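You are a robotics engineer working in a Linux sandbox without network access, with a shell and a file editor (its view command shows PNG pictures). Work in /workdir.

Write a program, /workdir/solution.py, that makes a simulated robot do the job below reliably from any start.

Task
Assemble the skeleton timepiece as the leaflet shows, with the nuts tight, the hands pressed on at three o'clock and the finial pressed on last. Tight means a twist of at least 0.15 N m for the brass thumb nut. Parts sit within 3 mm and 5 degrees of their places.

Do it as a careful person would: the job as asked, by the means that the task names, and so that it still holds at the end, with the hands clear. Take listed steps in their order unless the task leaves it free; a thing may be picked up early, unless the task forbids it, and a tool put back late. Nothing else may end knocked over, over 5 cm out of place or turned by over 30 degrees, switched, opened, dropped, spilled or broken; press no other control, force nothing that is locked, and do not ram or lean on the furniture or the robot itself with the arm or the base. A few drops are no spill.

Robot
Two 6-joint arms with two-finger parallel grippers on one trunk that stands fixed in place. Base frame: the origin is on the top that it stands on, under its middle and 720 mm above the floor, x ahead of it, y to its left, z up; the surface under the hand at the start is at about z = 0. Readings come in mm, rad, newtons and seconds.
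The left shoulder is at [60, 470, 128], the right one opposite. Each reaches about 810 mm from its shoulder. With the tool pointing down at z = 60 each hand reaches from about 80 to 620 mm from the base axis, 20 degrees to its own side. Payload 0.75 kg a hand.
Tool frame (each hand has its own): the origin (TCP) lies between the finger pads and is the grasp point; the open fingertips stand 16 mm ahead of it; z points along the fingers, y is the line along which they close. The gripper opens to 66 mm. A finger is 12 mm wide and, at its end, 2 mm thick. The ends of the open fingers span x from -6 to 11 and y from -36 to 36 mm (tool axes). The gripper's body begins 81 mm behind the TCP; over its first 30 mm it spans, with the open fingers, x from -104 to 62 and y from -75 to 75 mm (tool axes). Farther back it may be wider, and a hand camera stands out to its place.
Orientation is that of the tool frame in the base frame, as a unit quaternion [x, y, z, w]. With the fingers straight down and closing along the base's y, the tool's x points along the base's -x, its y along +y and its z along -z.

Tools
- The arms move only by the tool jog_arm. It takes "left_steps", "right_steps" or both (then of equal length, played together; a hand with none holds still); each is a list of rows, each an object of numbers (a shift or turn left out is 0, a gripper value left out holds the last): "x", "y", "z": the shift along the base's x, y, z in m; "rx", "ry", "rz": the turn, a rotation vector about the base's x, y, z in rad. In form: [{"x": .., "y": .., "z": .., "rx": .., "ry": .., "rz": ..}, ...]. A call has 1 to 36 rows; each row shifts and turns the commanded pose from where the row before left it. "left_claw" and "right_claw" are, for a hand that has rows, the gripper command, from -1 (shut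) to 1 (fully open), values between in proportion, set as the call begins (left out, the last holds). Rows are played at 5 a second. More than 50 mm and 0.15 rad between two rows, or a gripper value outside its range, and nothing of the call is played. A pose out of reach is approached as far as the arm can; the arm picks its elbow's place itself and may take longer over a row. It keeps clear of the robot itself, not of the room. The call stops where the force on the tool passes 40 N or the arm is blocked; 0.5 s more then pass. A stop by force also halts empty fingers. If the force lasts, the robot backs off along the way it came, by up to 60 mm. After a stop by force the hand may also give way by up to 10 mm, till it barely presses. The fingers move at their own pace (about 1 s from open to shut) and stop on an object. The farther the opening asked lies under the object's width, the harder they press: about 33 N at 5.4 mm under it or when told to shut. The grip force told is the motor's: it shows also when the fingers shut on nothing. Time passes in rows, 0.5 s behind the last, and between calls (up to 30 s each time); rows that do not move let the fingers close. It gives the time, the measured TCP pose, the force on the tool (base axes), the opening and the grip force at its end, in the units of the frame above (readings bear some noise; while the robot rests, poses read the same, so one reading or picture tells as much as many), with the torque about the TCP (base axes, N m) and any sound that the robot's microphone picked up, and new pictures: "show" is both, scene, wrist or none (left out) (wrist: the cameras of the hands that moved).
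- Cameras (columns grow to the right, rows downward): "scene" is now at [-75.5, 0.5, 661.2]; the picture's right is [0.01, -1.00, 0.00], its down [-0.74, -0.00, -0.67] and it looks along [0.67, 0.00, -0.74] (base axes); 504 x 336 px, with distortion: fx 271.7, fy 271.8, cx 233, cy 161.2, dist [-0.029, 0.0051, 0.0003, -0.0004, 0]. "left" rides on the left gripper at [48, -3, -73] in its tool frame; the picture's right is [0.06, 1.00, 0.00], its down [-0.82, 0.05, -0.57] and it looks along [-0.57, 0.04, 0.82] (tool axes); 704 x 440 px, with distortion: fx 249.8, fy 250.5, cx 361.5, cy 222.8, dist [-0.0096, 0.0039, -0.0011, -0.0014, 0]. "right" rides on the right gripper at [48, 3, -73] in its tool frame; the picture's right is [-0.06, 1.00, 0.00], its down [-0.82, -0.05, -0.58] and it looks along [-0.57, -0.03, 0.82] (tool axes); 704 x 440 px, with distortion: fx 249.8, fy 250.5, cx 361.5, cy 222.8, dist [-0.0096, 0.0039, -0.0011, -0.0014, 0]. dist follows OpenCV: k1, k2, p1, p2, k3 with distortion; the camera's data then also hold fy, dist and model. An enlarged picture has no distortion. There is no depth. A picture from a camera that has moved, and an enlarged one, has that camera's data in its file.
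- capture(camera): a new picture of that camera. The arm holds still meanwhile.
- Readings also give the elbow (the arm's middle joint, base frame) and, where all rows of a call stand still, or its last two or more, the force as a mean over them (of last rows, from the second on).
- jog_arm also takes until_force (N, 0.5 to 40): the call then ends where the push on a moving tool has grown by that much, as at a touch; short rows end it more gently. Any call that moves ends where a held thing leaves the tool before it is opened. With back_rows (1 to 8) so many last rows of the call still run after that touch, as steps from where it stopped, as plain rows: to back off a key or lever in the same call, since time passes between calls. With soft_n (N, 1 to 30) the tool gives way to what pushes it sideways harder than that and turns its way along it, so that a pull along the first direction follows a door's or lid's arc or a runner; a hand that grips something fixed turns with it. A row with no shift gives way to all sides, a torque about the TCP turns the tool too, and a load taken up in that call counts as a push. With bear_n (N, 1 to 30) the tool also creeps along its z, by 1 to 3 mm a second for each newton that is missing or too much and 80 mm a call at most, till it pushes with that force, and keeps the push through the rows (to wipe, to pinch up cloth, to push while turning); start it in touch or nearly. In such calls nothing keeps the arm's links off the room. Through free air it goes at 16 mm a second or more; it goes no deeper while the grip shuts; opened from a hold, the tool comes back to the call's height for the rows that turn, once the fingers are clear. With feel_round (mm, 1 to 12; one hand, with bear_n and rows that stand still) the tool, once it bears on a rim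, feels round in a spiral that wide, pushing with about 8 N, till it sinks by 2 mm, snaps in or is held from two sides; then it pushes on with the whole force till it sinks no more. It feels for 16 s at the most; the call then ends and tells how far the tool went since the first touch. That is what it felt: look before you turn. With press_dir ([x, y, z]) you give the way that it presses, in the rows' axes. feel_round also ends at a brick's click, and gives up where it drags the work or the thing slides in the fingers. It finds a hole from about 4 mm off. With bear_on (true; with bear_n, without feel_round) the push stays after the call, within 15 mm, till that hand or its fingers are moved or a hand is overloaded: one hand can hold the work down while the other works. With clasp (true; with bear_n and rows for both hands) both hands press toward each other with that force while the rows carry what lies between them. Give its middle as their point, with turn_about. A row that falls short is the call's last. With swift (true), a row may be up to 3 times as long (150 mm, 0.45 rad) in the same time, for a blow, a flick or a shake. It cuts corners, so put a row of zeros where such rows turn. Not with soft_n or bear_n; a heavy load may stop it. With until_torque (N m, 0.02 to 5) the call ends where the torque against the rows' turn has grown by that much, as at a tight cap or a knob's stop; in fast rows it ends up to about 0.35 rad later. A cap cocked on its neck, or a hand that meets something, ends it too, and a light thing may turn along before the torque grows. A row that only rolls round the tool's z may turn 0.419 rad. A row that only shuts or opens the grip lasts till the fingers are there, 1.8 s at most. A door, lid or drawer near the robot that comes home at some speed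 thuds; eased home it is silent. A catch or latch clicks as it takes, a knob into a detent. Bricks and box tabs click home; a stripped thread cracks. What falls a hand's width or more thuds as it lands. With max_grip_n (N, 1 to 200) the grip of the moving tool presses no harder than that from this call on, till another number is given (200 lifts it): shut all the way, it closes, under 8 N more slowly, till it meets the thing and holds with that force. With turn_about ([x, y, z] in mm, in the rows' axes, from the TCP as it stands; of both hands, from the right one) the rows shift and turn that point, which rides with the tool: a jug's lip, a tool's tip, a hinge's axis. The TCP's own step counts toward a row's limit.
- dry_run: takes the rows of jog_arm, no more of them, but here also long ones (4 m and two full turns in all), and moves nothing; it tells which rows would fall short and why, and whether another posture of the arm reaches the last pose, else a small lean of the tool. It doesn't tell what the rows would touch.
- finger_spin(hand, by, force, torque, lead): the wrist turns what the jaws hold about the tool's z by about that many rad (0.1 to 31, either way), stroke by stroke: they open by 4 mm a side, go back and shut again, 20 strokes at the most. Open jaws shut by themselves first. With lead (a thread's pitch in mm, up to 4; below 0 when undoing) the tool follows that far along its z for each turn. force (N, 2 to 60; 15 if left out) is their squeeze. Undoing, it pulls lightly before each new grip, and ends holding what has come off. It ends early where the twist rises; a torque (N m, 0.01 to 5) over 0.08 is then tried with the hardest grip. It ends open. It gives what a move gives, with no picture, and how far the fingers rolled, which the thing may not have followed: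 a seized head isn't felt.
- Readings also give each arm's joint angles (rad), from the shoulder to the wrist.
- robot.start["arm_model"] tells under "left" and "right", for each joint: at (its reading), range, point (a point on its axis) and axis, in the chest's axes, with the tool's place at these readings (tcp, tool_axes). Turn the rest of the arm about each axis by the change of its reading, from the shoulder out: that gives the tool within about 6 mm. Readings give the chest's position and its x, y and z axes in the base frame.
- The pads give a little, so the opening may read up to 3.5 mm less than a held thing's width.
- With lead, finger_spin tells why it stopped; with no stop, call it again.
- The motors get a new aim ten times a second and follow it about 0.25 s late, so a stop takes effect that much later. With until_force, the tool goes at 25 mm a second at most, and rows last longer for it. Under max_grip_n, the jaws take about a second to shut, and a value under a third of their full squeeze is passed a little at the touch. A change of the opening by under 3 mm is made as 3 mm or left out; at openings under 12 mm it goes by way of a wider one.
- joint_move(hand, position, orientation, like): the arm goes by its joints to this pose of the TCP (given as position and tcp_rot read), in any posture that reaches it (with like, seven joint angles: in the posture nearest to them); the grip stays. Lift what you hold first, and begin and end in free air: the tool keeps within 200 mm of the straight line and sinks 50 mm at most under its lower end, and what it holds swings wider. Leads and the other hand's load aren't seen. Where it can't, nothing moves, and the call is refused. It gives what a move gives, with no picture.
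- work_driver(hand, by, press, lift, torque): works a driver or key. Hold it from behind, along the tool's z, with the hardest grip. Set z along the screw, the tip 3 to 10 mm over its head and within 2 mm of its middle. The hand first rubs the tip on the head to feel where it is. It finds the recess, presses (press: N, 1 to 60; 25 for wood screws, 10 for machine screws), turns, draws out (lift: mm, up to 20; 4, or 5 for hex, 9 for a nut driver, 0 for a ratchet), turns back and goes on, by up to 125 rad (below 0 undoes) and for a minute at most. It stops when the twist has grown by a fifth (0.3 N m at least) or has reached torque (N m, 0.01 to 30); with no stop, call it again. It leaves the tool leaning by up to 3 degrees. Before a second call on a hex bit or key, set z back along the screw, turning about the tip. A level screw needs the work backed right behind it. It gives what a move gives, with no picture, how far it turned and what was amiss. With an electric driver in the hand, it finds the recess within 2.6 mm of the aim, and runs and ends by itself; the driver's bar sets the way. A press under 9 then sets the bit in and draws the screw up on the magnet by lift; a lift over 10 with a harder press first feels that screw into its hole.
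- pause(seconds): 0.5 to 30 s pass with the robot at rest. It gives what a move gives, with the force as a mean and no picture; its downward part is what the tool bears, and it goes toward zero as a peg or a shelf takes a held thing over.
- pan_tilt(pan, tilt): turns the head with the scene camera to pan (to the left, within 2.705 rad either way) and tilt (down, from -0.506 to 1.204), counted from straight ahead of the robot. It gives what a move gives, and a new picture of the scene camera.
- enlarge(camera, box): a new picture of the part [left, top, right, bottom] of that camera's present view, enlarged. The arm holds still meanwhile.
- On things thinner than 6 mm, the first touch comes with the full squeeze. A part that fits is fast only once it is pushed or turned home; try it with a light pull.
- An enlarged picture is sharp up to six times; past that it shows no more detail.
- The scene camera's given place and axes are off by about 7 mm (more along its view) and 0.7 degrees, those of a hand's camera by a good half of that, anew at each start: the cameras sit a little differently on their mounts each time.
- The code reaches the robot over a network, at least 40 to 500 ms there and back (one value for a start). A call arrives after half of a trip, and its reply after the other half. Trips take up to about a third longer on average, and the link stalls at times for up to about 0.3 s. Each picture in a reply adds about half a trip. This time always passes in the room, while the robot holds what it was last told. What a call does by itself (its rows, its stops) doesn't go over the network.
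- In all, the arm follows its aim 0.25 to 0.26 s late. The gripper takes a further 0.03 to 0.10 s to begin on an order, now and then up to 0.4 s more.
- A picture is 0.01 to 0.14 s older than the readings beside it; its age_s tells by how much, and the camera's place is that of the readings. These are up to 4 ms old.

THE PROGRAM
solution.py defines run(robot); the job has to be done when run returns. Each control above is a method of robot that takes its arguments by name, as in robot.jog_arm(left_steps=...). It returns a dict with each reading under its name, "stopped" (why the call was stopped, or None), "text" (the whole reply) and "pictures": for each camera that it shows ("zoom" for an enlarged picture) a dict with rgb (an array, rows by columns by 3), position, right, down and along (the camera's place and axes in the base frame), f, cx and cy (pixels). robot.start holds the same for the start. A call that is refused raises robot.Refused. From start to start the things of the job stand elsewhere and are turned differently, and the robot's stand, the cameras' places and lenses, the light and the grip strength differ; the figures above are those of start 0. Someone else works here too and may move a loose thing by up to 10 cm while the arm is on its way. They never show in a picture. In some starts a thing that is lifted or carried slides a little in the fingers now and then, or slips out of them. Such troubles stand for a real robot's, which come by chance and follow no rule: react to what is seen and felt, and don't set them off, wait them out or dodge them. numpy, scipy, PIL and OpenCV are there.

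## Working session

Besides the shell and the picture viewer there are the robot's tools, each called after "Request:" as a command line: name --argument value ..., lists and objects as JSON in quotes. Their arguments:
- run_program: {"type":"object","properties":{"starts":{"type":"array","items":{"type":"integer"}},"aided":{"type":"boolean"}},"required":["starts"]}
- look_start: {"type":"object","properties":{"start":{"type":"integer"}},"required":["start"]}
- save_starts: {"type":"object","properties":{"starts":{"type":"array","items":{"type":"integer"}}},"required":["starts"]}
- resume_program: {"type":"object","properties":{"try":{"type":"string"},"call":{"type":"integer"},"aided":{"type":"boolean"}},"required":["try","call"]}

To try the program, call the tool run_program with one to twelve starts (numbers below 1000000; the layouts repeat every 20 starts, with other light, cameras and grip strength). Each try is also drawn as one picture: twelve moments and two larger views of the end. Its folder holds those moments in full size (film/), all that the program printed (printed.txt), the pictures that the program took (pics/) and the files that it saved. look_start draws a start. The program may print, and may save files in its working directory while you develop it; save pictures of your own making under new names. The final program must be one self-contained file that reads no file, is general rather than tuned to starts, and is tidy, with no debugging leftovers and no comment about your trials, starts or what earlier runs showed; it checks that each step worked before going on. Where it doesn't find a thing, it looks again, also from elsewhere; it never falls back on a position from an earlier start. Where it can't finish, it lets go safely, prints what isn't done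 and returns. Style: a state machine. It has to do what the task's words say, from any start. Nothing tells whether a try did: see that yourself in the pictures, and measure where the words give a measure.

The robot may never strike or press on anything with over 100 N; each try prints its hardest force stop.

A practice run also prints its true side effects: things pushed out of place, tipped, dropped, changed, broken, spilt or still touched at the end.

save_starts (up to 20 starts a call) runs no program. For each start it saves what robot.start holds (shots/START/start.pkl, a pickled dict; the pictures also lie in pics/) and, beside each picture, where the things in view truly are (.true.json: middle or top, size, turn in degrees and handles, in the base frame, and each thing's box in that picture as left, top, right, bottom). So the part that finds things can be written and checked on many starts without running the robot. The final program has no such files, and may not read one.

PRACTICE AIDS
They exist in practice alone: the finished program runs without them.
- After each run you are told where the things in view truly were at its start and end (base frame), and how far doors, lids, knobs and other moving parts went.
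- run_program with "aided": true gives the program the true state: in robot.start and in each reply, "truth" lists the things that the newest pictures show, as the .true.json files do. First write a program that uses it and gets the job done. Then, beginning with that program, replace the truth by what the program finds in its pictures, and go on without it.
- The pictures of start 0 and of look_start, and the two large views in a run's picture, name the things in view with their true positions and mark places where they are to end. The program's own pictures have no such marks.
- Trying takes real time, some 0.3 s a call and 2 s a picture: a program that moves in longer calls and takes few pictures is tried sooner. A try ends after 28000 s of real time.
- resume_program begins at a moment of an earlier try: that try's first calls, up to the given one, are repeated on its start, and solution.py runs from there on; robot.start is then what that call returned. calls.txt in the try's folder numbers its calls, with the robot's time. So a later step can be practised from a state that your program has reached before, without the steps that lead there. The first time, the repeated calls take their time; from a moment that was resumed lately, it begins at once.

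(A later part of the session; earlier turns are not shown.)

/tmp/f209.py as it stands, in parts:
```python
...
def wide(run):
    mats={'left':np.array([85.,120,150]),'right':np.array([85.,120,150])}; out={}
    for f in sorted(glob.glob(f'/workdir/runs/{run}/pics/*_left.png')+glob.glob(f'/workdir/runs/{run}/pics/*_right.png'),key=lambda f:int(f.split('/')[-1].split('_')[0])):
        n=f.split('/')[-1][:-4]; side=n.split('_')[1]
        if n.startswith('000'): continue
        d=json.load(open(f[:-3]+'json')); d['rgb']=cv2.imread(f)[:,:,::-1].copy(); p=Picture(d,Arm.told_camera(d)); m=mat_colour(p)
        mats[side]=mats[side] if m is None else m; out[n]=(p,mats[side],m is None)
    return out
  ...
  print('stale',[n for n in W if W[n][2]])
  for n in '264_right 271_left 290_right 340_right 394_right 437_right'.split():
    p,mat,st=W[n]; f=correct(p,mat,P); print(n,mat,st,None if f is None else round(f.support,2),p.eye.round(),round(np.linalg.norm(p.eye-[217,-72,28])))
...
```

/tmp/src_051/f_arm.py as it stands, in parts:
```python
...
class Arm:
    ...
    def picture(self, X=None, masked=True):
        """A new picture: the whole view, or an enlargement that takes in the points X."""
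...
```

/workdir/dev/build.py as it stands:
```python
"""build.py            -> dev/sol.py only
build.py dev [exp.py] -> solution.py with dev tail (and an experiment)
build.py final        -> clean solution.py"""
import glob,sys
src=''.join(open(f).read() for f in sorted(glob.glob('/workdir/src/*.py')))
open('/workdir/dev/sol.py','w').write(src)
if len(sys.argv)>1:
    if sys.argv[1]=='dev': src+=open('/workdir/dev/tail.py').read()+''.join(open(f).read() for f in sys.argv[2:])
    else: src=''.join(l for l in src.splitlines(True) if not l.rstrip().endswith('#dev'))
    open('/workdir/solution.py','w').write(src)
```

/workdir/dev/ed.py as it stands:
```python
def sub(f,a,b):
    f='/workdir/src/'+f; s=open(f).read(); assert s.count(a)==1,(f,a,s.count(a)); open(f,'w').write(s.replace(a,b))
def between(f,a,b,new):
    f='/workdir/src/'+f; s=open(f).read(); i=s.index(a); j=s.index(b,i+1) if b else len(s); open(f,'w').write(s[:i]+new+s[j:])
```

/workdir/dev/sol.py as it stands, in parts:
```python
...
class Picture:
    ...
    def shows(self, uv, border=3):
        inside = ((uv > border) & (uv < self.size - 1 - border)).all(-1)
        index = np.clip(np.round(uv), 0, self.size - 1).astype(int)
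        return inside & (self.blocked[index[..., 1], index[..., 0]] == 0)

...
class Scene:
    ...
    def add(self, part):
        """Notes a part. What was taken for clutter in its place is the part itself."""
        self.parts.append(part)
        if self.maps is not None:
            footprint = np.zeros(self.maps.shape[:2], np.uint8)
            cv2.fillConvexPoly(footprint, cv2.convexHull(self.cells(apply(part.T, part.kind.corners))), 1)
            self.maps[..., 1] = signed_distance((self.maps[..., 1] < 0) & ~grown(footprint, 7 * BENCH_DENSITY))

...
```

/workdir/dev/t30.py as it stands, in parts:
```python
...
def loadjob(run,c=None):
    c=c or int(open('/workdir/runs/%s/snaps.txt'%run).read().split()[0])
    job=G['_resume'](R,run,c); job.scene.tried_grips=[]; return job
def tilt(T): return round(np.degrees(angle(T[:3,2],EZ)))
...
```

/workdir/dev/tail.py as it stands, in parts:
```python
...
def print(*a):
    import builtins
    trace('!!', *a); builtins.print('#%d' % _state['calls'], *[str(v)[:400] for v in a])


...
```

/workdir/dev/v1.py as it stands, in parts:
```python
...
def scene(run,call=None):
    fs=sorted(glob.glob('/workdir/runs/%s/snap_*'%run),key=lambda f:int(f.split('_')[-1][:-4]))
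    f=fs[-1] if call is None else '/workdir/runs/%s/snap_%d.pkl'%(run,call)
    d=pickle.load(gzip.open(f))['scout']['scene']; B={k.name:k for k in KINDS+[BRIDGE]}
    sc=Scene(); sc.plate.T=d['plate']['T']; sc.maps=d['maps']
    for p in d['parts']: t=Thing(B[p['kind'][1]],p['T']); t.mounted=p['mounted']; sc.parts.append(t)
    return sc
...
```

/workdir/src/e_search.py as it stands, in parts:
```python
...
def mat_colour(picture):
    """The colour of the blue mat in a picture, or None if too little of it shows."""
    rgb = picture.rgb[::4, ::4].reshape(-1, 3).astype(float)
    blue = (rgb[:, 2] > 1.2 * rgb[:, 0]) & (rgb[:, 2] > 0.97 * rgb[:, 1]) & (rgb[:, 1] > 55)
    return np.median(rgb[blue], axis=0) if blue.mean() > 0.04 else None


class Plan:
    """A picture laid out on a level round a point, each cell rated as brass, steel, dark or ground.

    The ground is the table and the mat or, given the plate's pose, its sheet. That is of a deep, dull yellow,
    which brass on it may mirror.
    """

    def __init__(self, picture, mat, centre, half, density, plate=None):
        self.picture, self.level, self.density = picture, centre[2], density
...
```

View /workdir/view/c.png

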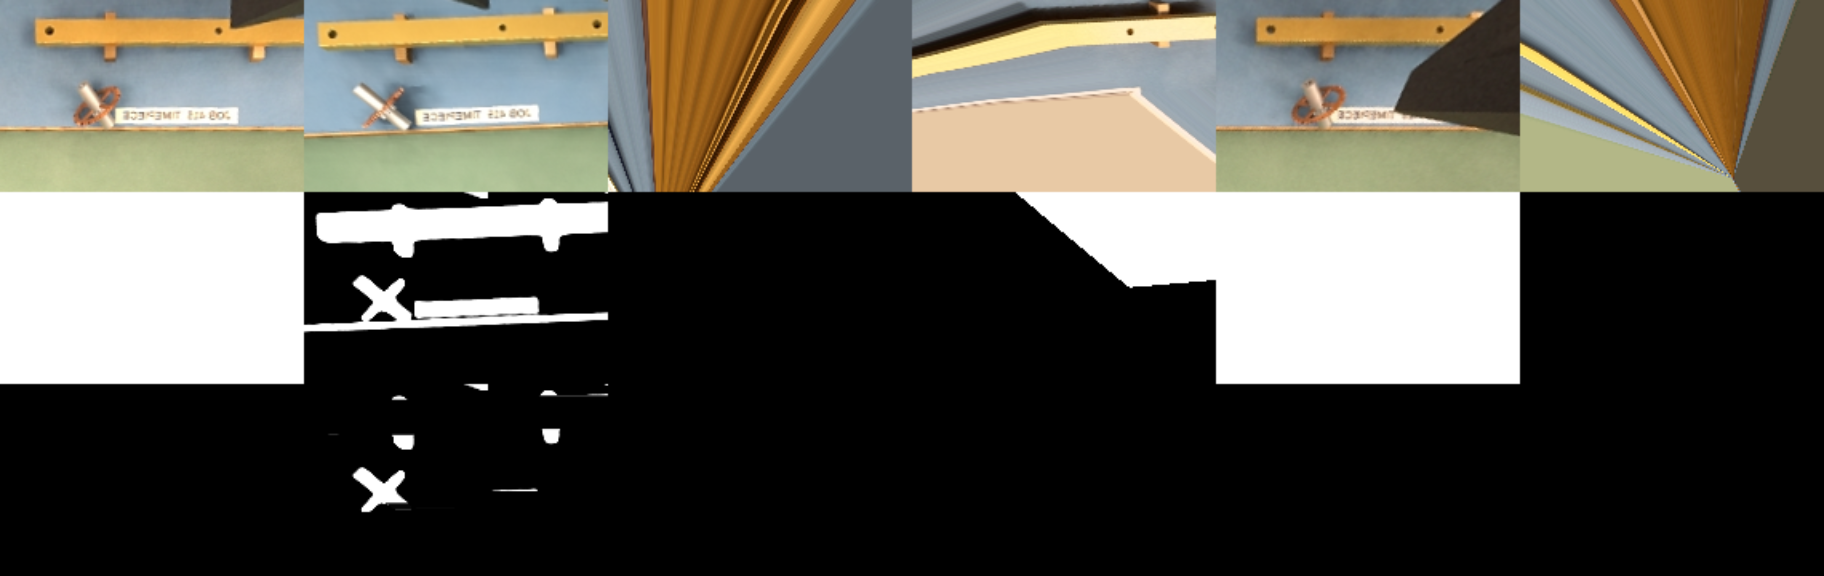

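```bash
cd /workdir; cat > /tmp/m1.py <<'EOF'
from lg import *
import json
rows=[]; seen=set()
for d in sorted(glob.glob('/workdir/runs/0[2-5]*_start*'))[::-1]+sorted(glob.glob('/workdir/shots/*')):
    s=d.split('start')[-1] if 'start' in d else d.split('/')[-1]
    if s in seen: continue
    for side in ('left','right'):
        F=glob.glob(f'{d}/pics/000_{side}.png')
        if not F: continue
        seen.add(s)
        rgb=cv2.imread(F[0])[::4,::4,::-1].reshape(-1,3).astype(float); ok=rgb[:,1]>55
        br=np.log(rgb[ok,2]+1)-np.log(rgb[ok,0]+1); top=np.percentile(br,96); sel=br>top-0.12
        m=np.median(rgb[ok][sel],axis=0); rows.append((round(m[2]/m[0],2),round(m[2]/m[1],2),s,side,m.astype(int).tolist(),round(sel.sum()/len(rgb),2)))
rows.sort(); print(len(rows))
for r in rows[:12]+rows[-5:]: print(r)
print(np.percentile([r[0] for r in rows],[5,25,50,75,95]),min(r[1] for r in rows),min(r[5] for r in rows))
EOF
cd dev; PYTHONPATH=.:$PYTHONPATH python /tmp/m1.py; grep -n "\.mat\b\|mat_colour" ../src/*.py | cut -c1-170
```

```text
202
(np.float64(1.15), np.float64(1.06), '209', 'right', [149, 163, 172], np.float64(0.25))
(np.float64(1.18), np.float64(1.06), '142', 'left', [125, 139, 148], np.float64(0.29))
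(np.float64(1.23), np.float64(1.06), '190', 'left', [138, 160, 170], np.float64(0.3))
(np.float64(1.24), np.float64(1.06), '165', 'left', [107, 126, 133], np.float64(0.28))
(np.float64(1.24), np.float64(1.08), '162', 'left', [175, 201, 217], np.float64(0.28))
(np.float64(1.25), np.float64(1.09), '204', 'left', [142, 163, 177], np.float64(0.26))
(np.float64(1.26), np.float64(1.09), '112', 'right', [154, 178, 194], np.float64(0.27))
(np.float64(1.26), np.float64(1.09), '73', 'left', [124, 143, 156], np.float64(0.3))
(np.float64(1.27), np.float64(1.06), '25', 'right', [130, 155, 165], np.float64(0.26))
(np.float64(1.27), np.float64(1.08), '28', 'right', [128, 151, 163], np.float64(0.27))
(np.float64(1.27), np.float64(1.09), '112', 'left', [129, 150, 164], np.float64(0.22))
(np.float64(1.27), np.float64(1.09), '18', 'left', [120, 141, 153], np.float64(0.23))
(np.float64(1.65), np.float64(1.21), '133', 'right', [89, 121, 147], np.float64(0.27))
(np.float64(1.66), np.float64(1.18), '72', 'right', [93, 130, 154], np.float64(0.23))
(np.float64(1.67), np.float64(1.24), '55', 'right', [106, 143, 177], np.float64(0.26))
(np.float64(1.72), np.float64(1.21), '178', 'left', [99, 140, 170], np.float64(0.15))
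(np.float64(1.79), np.float64(1.26), '168', 'right', [91, 129, 163], np.float64(0.29))
[1.27 1.35 1.41 1.47 1.59] 1.06 0.15
../src/e_search.py:16:def mat_colour(picture):
../src/e_search.py:273:        self.picture, self.mat, self.point, self.plate = picture, mat, point, plate
../src/e_search.py:277:        plan = Plan(self.picture, self.mat, self.point, 75, 1.25, self.plate)
../src/f_arm.py:63:        self.mat = np.array([85.0, 120.0, 150.0])
../src/f_arm.py:324:            mat = mat_colour(picture)
../src/f_arm.py:325:            self.mat = self.mat if mat is None else mat
../src/j_scout.py:58:        fit = seek_plate(arm.picture(), arm.mat, shape, self.scene.plate.T, reach)
../src/j_scout.py:125:        return Sighting(arm.picture(point + ring(52, 0, 8)), arm.mat, point, plate)
../src/j_scout.py:176:                    views.append((picture, arm.mat))
../src/j_scout.py:178:                        fit = seek_bridge(picture, arm.mat, pose(point), 200, self.scene.things())
../src/j_scout.py:183:                              for spot, strength in bench_plan(picture, arm.mat).spots(self.scene.things(), 385)
../src/j_scout.py:199:                plan = Plan(picture, arm.mat, plate[:3, 3], 150, BENCH_DENSITY, plate)
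```

```bash
cd /workdir; cat > /tmp/e9.py <<'EOF'
from ed import *
between('e_search.py','def mat_colour(picture):','class Plan:','''def mat_colour(picture, known):
    """The colour of the mat, the bluest thing on the bench whatever the camera's cast; the known one if too little of it shows."""
    rgb = picture.rgb[::4, ::4].reshape(-1, 3).astype(float)
    blueness = rgb[:, 2] / (rgb[:, 0] + 1) * (rgb[:, 1] > 55)
    least = min(1.2, 0.86 * max(known[2] / known[0], np.percentile(blueness, 96)))
    blue = (blueness > least) & (rgb[:, 2] > 0.97 * rgb[:, 1])
    return np.median(rgb[blue], axis=0) if blue.mean() > 0.04 else known


''')
sub('f_arm.py','self.mat = np.array([85.0, 120.0, 150.0])','self.mat = mat_colour(self.wide, np.full(3, 120.0))')
sub('f_arm.py','''            mat = mat_colour(picture)
            self.mat = self.mat if mat is None else mat
''','''            self.mat = mat_colour(picture, self.mat)
''')
EOF
cd dev; PYTHONPATH=.:$PYTHONPATH python /tmp/e9.py; cd ..; python dev/build.py dev
cat > /tmp/m2.py <<'EOF'
from lg import *
import json
def old(picture,known):
    rgb = picture.rgb[::4, ::4].reshape(-1, 3).astype(float)
    blue = (rgb[:, 2] > 1.2 * rgb[:, 0]) & (rgb[:, 2] > 0.97 * rgb[:, 1]) & (rgb[:, 1] > 55)
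    return np.median(rgb[blue], axis=0) if blue.mean() > 0.04 else known
class Pp: pass
for d in sorted(glob.glob('/workdir/runs/051_start*'))+['/workdir/runs/048_start142','/workdir/runs/050_start190','/workdir/runs/050_start165','/workdir/runs/050_start168']:
    out=[]
    for side in ('left','right'):
        a=np.array([85.,120,150]); b=np.full(3,120.); D=[]; R=[]
        for f in sorted(glob.glob(f'{d}/pics/*_{side}.png'),key=lambda f:int(f.split('/')[-1].split('_')[0]))[:30]:
            p=Pp(); p.rgb=cv2.imread(f)[:,:,::-1]; a=old(p,a); b=mat_colour(p,b)
            D.append(np.log(b[0]/b[1])-np.log(a[0]/a[1])); R.append(b[2]/b[0])
        out.append('%s ratio %.2f-%.2f  d(r-g) %.3f..%.3f'%(side,min(R),max(R),min(D[1:]),max(D[1:])))
    print(d[-12:],*out,sep=' | ')
EOF
cd dev; PYTHONPATH=.:$PYTHONPATH python /tmp/m2.py
sed -i "s/mats={'left':np.array(\[85.,120,150\]),'right':np.array(\[85.,120,150\])}/mats={'left':np.full(3,120.),'right':np.full(3,120.)}/; s/m=mat_colour(p)/m=mat_colour(p,mats[side])/; s/264_right 271_left 290_right 340_right 394_right 437_right/264_right 266_right 271_left 394_right 460_right 533_right/" /tmp/f209.py; PYTHONPATH=.:$PYTHONPATH python /tmp/f209.py
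```

```text
051_start200 | left ratio 1.39-1.47  d(r-g) 0.000..0.009 | right ratio 1.40-1.49  d(r-g) 0.000..0.000
051_start201 | left ratio 1.21-1.30  d(r-g) -0.008..0.018 | right ratio 1.25-1.31  d(r-g) -0.009..0.008
051_start202 | left ratio 1.36-1.48  d(r-g) -0.007..0.004 | right ratio 1.35-1.42  d(r-g) 0.000..0.000
051_start203 | left ratio 1.41-1.49  d(r-g) -0.007..0.000 | right ratio 1.48-1.58  d(r-g) -0.007..0.000
051_start204 | left ratio 1.20-1.28  d(r-g) -0.007..0.017 | right ratio 1.25-1.34  d(r-g) -0.008..0.008
051_start205 | left ratio 1.30-1.36  d(r-g) 0.000..0.007 | right ratio 1.28-1.37  d(r-g) -0.004..0.000
051_start206 | left ratio 1.42-1.51  d(r-g) -0.006..0.007 | right ratio 1.41-1.51  d(r-g) 0.000..0.000
051_start207 | left ratio 1.38-1.46  d(r-g) 0.000..0.008 | right ratio 1.39-1.48  d(r-g) -0.007..0.000
051_start208 | left ratio 1.23-1.32  d(r-g) -0.004..0.011 | right ratio 1.30-1.39  d(r-g) 0.000..0.003
051_start209 | left ratio 1.21-1.32  d(r-g) -0.007..0.009 | right ratio 1.13-1.18  d(r-g) 0.237..0.276
048_start142 | left ratio 1.12-1.21  d(r-g) 0.004..0.056 | right ratio 1.41-1.48  d(r-g) 0.000..0.000
050_start190 | left ratio 1.17-1.24  d(r-g) -0.007..0.051 | right ratio 1.24-1.32  d(r-g) -0.007..0.006
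050_start165 | left ratio 1.19-1.26  d(r-g) -0.010..0.025 | right ratio 1.37-1.48  d(r-g) 0.000..0.000
050_start168 | left ratio 1.54-1.63  d(r-g) -0.003..0.000 | right ratio 1.69-1.84  d(r-g) -0.008..0.003
stale []
264_right [157. 173. 183.] False 0.67 [131. -71. 335.] 319
    [([223.0, -70.0], 0.96), ([209.0, -89.0], 0.61), ([234.0, -50.0], 0.46), ([213.0, -14.0], 0.52), ([213.0, 34.0], 0.52), ([240.0, -86.0], 0.46), ([213.0, -41.0], 0.41), ([214.0, 11.0], 0.35)]
266_right [132. 146. 155.] False 0.62 [ 112. -132.  339.] 333
    [([231.0, -70.0], 0.97), ([233.0, -47.0], 0.61)]
271_left [140. 167. 183.] False None [116. 129. 332.] 378
    []
394_right [133. 147. 156.] False 0.8 [ 120. -168.  329.] 330
    [([231.0, -69.0], 0.98), ([229.0, 14.0], 0.88), ([230.0, -46.0], 0.78), ([220.0, -89.0], 0.33)]
460_right [148. 163. 172.] False 0.68 [135. -69. 333.] 316
    [([227.0, -73.0], 0.98), ([213.0, 17.0], 0.61), ([236.0, -51.0], 0.49), ([214.0, 40.0], 0.53), ([207.0, -61.0], 0.45), ([209.0, -87.0], 0.46)]
533_right [133. 147. 156.] False None [116. -85. 334.] 323
    [([239.0, -67.0], 0.96), ([241.0, -44.0], 0.63)]
```

View /workdir/view/c.png

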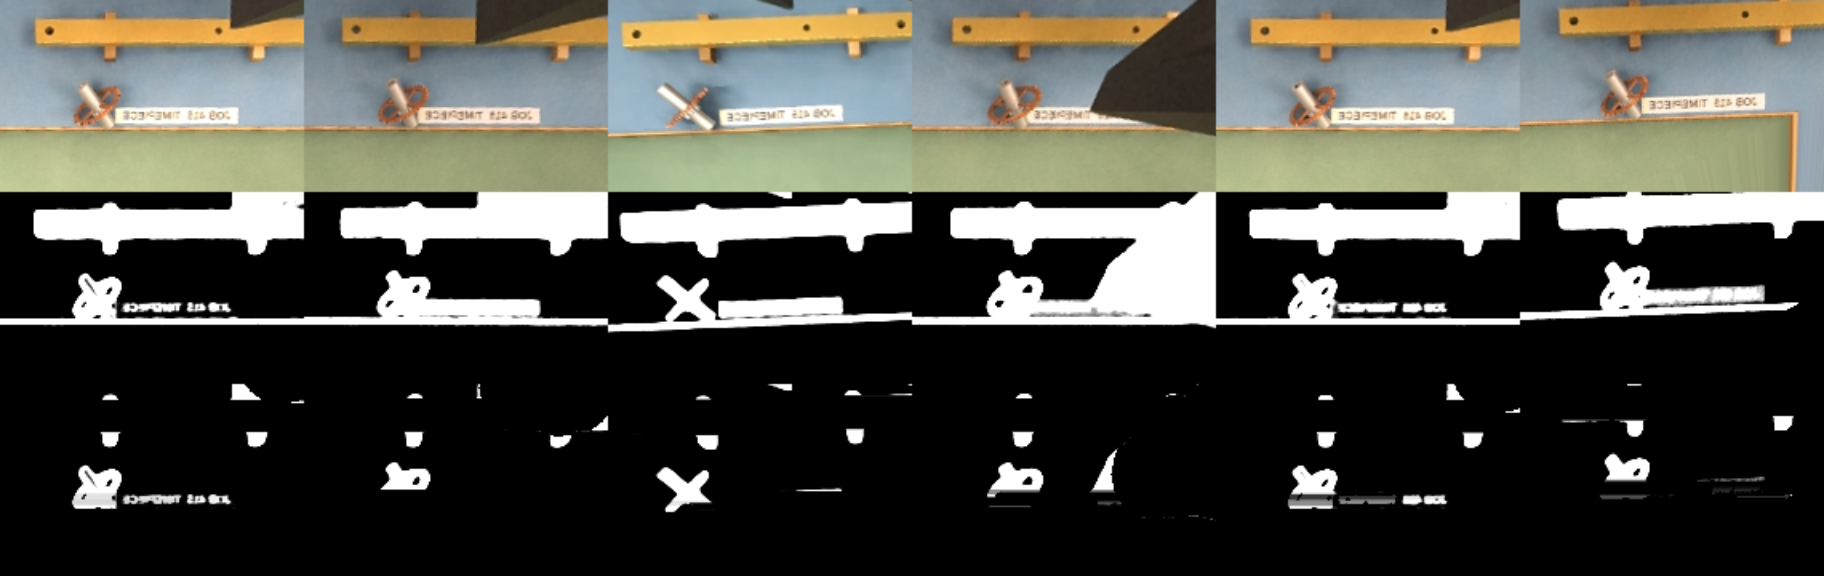

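```bash
cd /workdir; cat dev/stop.txt; echo "3 99 12" > dev/stop.txt; python dev/build.py dev
```

```text
99 99 150
```

Request:
run_program --starts '[209]' --aided false

```text
start 209: the program ran to its end; ended at 286 s after 230 calls; force stops 0; side effects: none; picture: runs/052_start209/film.png
truly, at the start (base frame, mm): mainspring barrel middle [459.0, 387.0, 32.0], turned 35.0 degrees; center wheel middle [370.0, 318.0, 32.0], turned 5.0 degrees; third wheel middle [452.0, 260.0, 32.0], turned -48.0 degrees; fourth wheel middle [411.0, 190.0, 32.0], turned -90.0 degrees; pallet anchor middle [356.0, 216.0, 32.0], turned -107.0 degrees; brass pillar middle [319.0, 378.0, 33.0], turned -122.0 degrees; brass pillar middle [320.0, 123.0, 33.0], turned -9.0 degrees; bridge bar middle [281.0, 0.0, 24.0], turned -90.0 degrees; clock face middle [375.0, -313.0, 20.0], turned -1.0 degrees; bell stem middle [439.0, -193.0, 35.0], turned 145.0 degrees; steel bell middle [439.0, -402.0, 17.0], turned 9.0 degrees; brass thumb nut middle [326.0, -190.0, 17.0], turned -90.0 degrees; brass thumb nut middle [326.0, -260.0, 17.0], turned -90.0 degrees; brass thumb nut middle [316.0, -330.0, 17.0], turned -90.0 degrees; short hour pointer middle [336.0, -157.0, 15.0], turned -172.0 degrees; long minute pointer middle [401.0, -236.0, 15.0], turned -131.0 degrees
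truly, at the end (base frame, mm): mainspring barrel middle [397.0, 75.0, 58.0], turned -30.0 degrees; center wheel middle [395.0, 38.0, 58.0], turned -23.0 degrees; third wheel middle [396.0, 4.0, 58.0], turned -114.0 degrees; fourth wheel middle [411.0, 190.0, 32.0], turned -90.0 degrees; escape wheel middle [203.0, 160.0, 32.0], turned -130.0 degrees; brass pillar middle [319.0, 378.0, 33.0], turned -122.0 degrees; brass pillar middle [320.0, 123.0, 33.0], turned -9.0 degrees; bridge bar middle [281.0, 0.0, 24.0], turned -90.0 degrees; clock face middle [375.0, -313.0, 20.0], turned -1.0 degrees; bell stem middle [439.0, -193.0, 35.0], turned 145.0 degrees; steel bell middle [439.0, -402.0, 17.0], turned 10.0 degrees; brass thumb nut middle [326.0, -260.0, 17.0], turned -90.0 degrees; brass thumb nut middle [316.0, -330.0, 17.0], turned -90.0 degrees; short hour pointer middle [336.0, -157.0, 15.0], turned -172.0 degrees; long minute pointer middle [401.0, -236.0, 15.0], turned -131.0 degrees; brass finial middle [452.0, -327.0, 17.0], turned -66.0 degrees
#230 calls 230 robot time 286.2 wall 666 cpu 33
```

```bash
cd /workdir; grep -E "missing|==|!!|hunch" runs/052_start209/trace.txt | cut -c1-200; cat > /tmp/s9.py <<'EOF'
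from t30 import *
job=loadjob('052_start209')
for p in job.scene.parts: print(p.kind.name,np.round(p.middle),tilt(p.T))
print([a.mat for a in job.scout.arms])
EOF
cd dev; PYTHONPATH=.:$PYTHONPATH python /tmp/s9.py
```

```text
#126 hunch clock face [375.4 -311.5 19.8] 15.27 0.79 0.79 []
#126 missing [] 18
#126 == mainspring barrel left final cost 0.13 pitch 0 h 24.33 from [459.2 390. 32.1] 0 to [397.2 76.4 36. ] 0
#160 == center wheel left final cost 0.67 pitch 10 h 27.67 from [371.2 320.1 32. ] 0 to [397.3 39.4 36. ] 0
#193 == third wheel left final cost 1.24 pitch 10 h 33.50 from [452.9 262.4 32. ] 0 to [397.3 5.4 36. ] 0
#230 !! calls 230 robot time 286.20 wall 666 cpu 33Traceback (most recent call last):
  File "/tmp/s9.py", line 2, in <module>
    job=loadjob('052_start209')
  File "/workdir/dev/t30.py", line 7, in loadjob
    job=G['_resume'](R,run,c); job.scene.tried_grips=[]; return job
  File "<string>", line 2977, in _resume
  File "<string>", line 2966, in _undump
  File "<string>", line 2960, in go
  File "<string>", line 2960, in go
  File "<string>", line 2960, in go
  File "<string>", line 2957, in go
  File "<string>", line 2957, in <genexpr>
  File "<string>", line 2960, in go
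  File "<string>", line 2956, in go
KeyError: 'wooden rest'
```

```bash
cd /workdir; echo "99 99 150" > dev/stop.txt; python dev/build.py final; diff /tmp/final_051.py solution.py; awk 'length>140' solution.py | wc -l; PYTHONDONTWRITEBYTECODE=1 python -c "import solution; print('ok')"; rm -rf /tmp/src_053; cp -r src /tmp/src_053; cp solution.py /tmp/final_053.py; md5sum solution.py
```

```text
645,646c645,646
< def mat_colour(picture):
<     """The colour of the blue mat in a picture, or None if too little of it shows."""
---
> def mat_colour(picture, known):
>     """The colour of the mat, the bluest thing on the bench whatever the camera's cast; the known one if too little of it shows."""
648,649c648,651
<     blue = (rgb[:, 2] > 1.2 * rgb[:, 0]) & (rgb[:, 2] > 0.97 * rgb[:, 1]) & (rgb[:, 1] > 55)
<     return np.median(rgb[blue], axis=0) if blue.mean() > 0.04 else None
---
>     blueness = rgb[:, 2] / (rgb[:, 0] + 1) * (rgb[:, 1] > 55)
>     least = min(1.2, 0.86 * max(known[2] / known[0], np.percentile(blueness, 96)))
>     blue = (blueness > least) & (rgb[:, 2] > 0.97 * rgb[:, 1])
>     return np.median(rgb[blue], axis=0) if blue.mean() > 0.04 else known
1049c1051
<         self.mat = np.array([85.0, 120.0, 150.0])
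---
>         self.mat = mat_colour(self.wide, np.full(3, 120.0))
1308,1309c1310
<             mat = mat_colour(picture)
<             self.mat = self.mat if mat is None else mat
---
>             self.mat = mat_colour(picture, self.mat)
0
ok
80ebc4760e1375fa735a1afbe17f5178  solution.py
```

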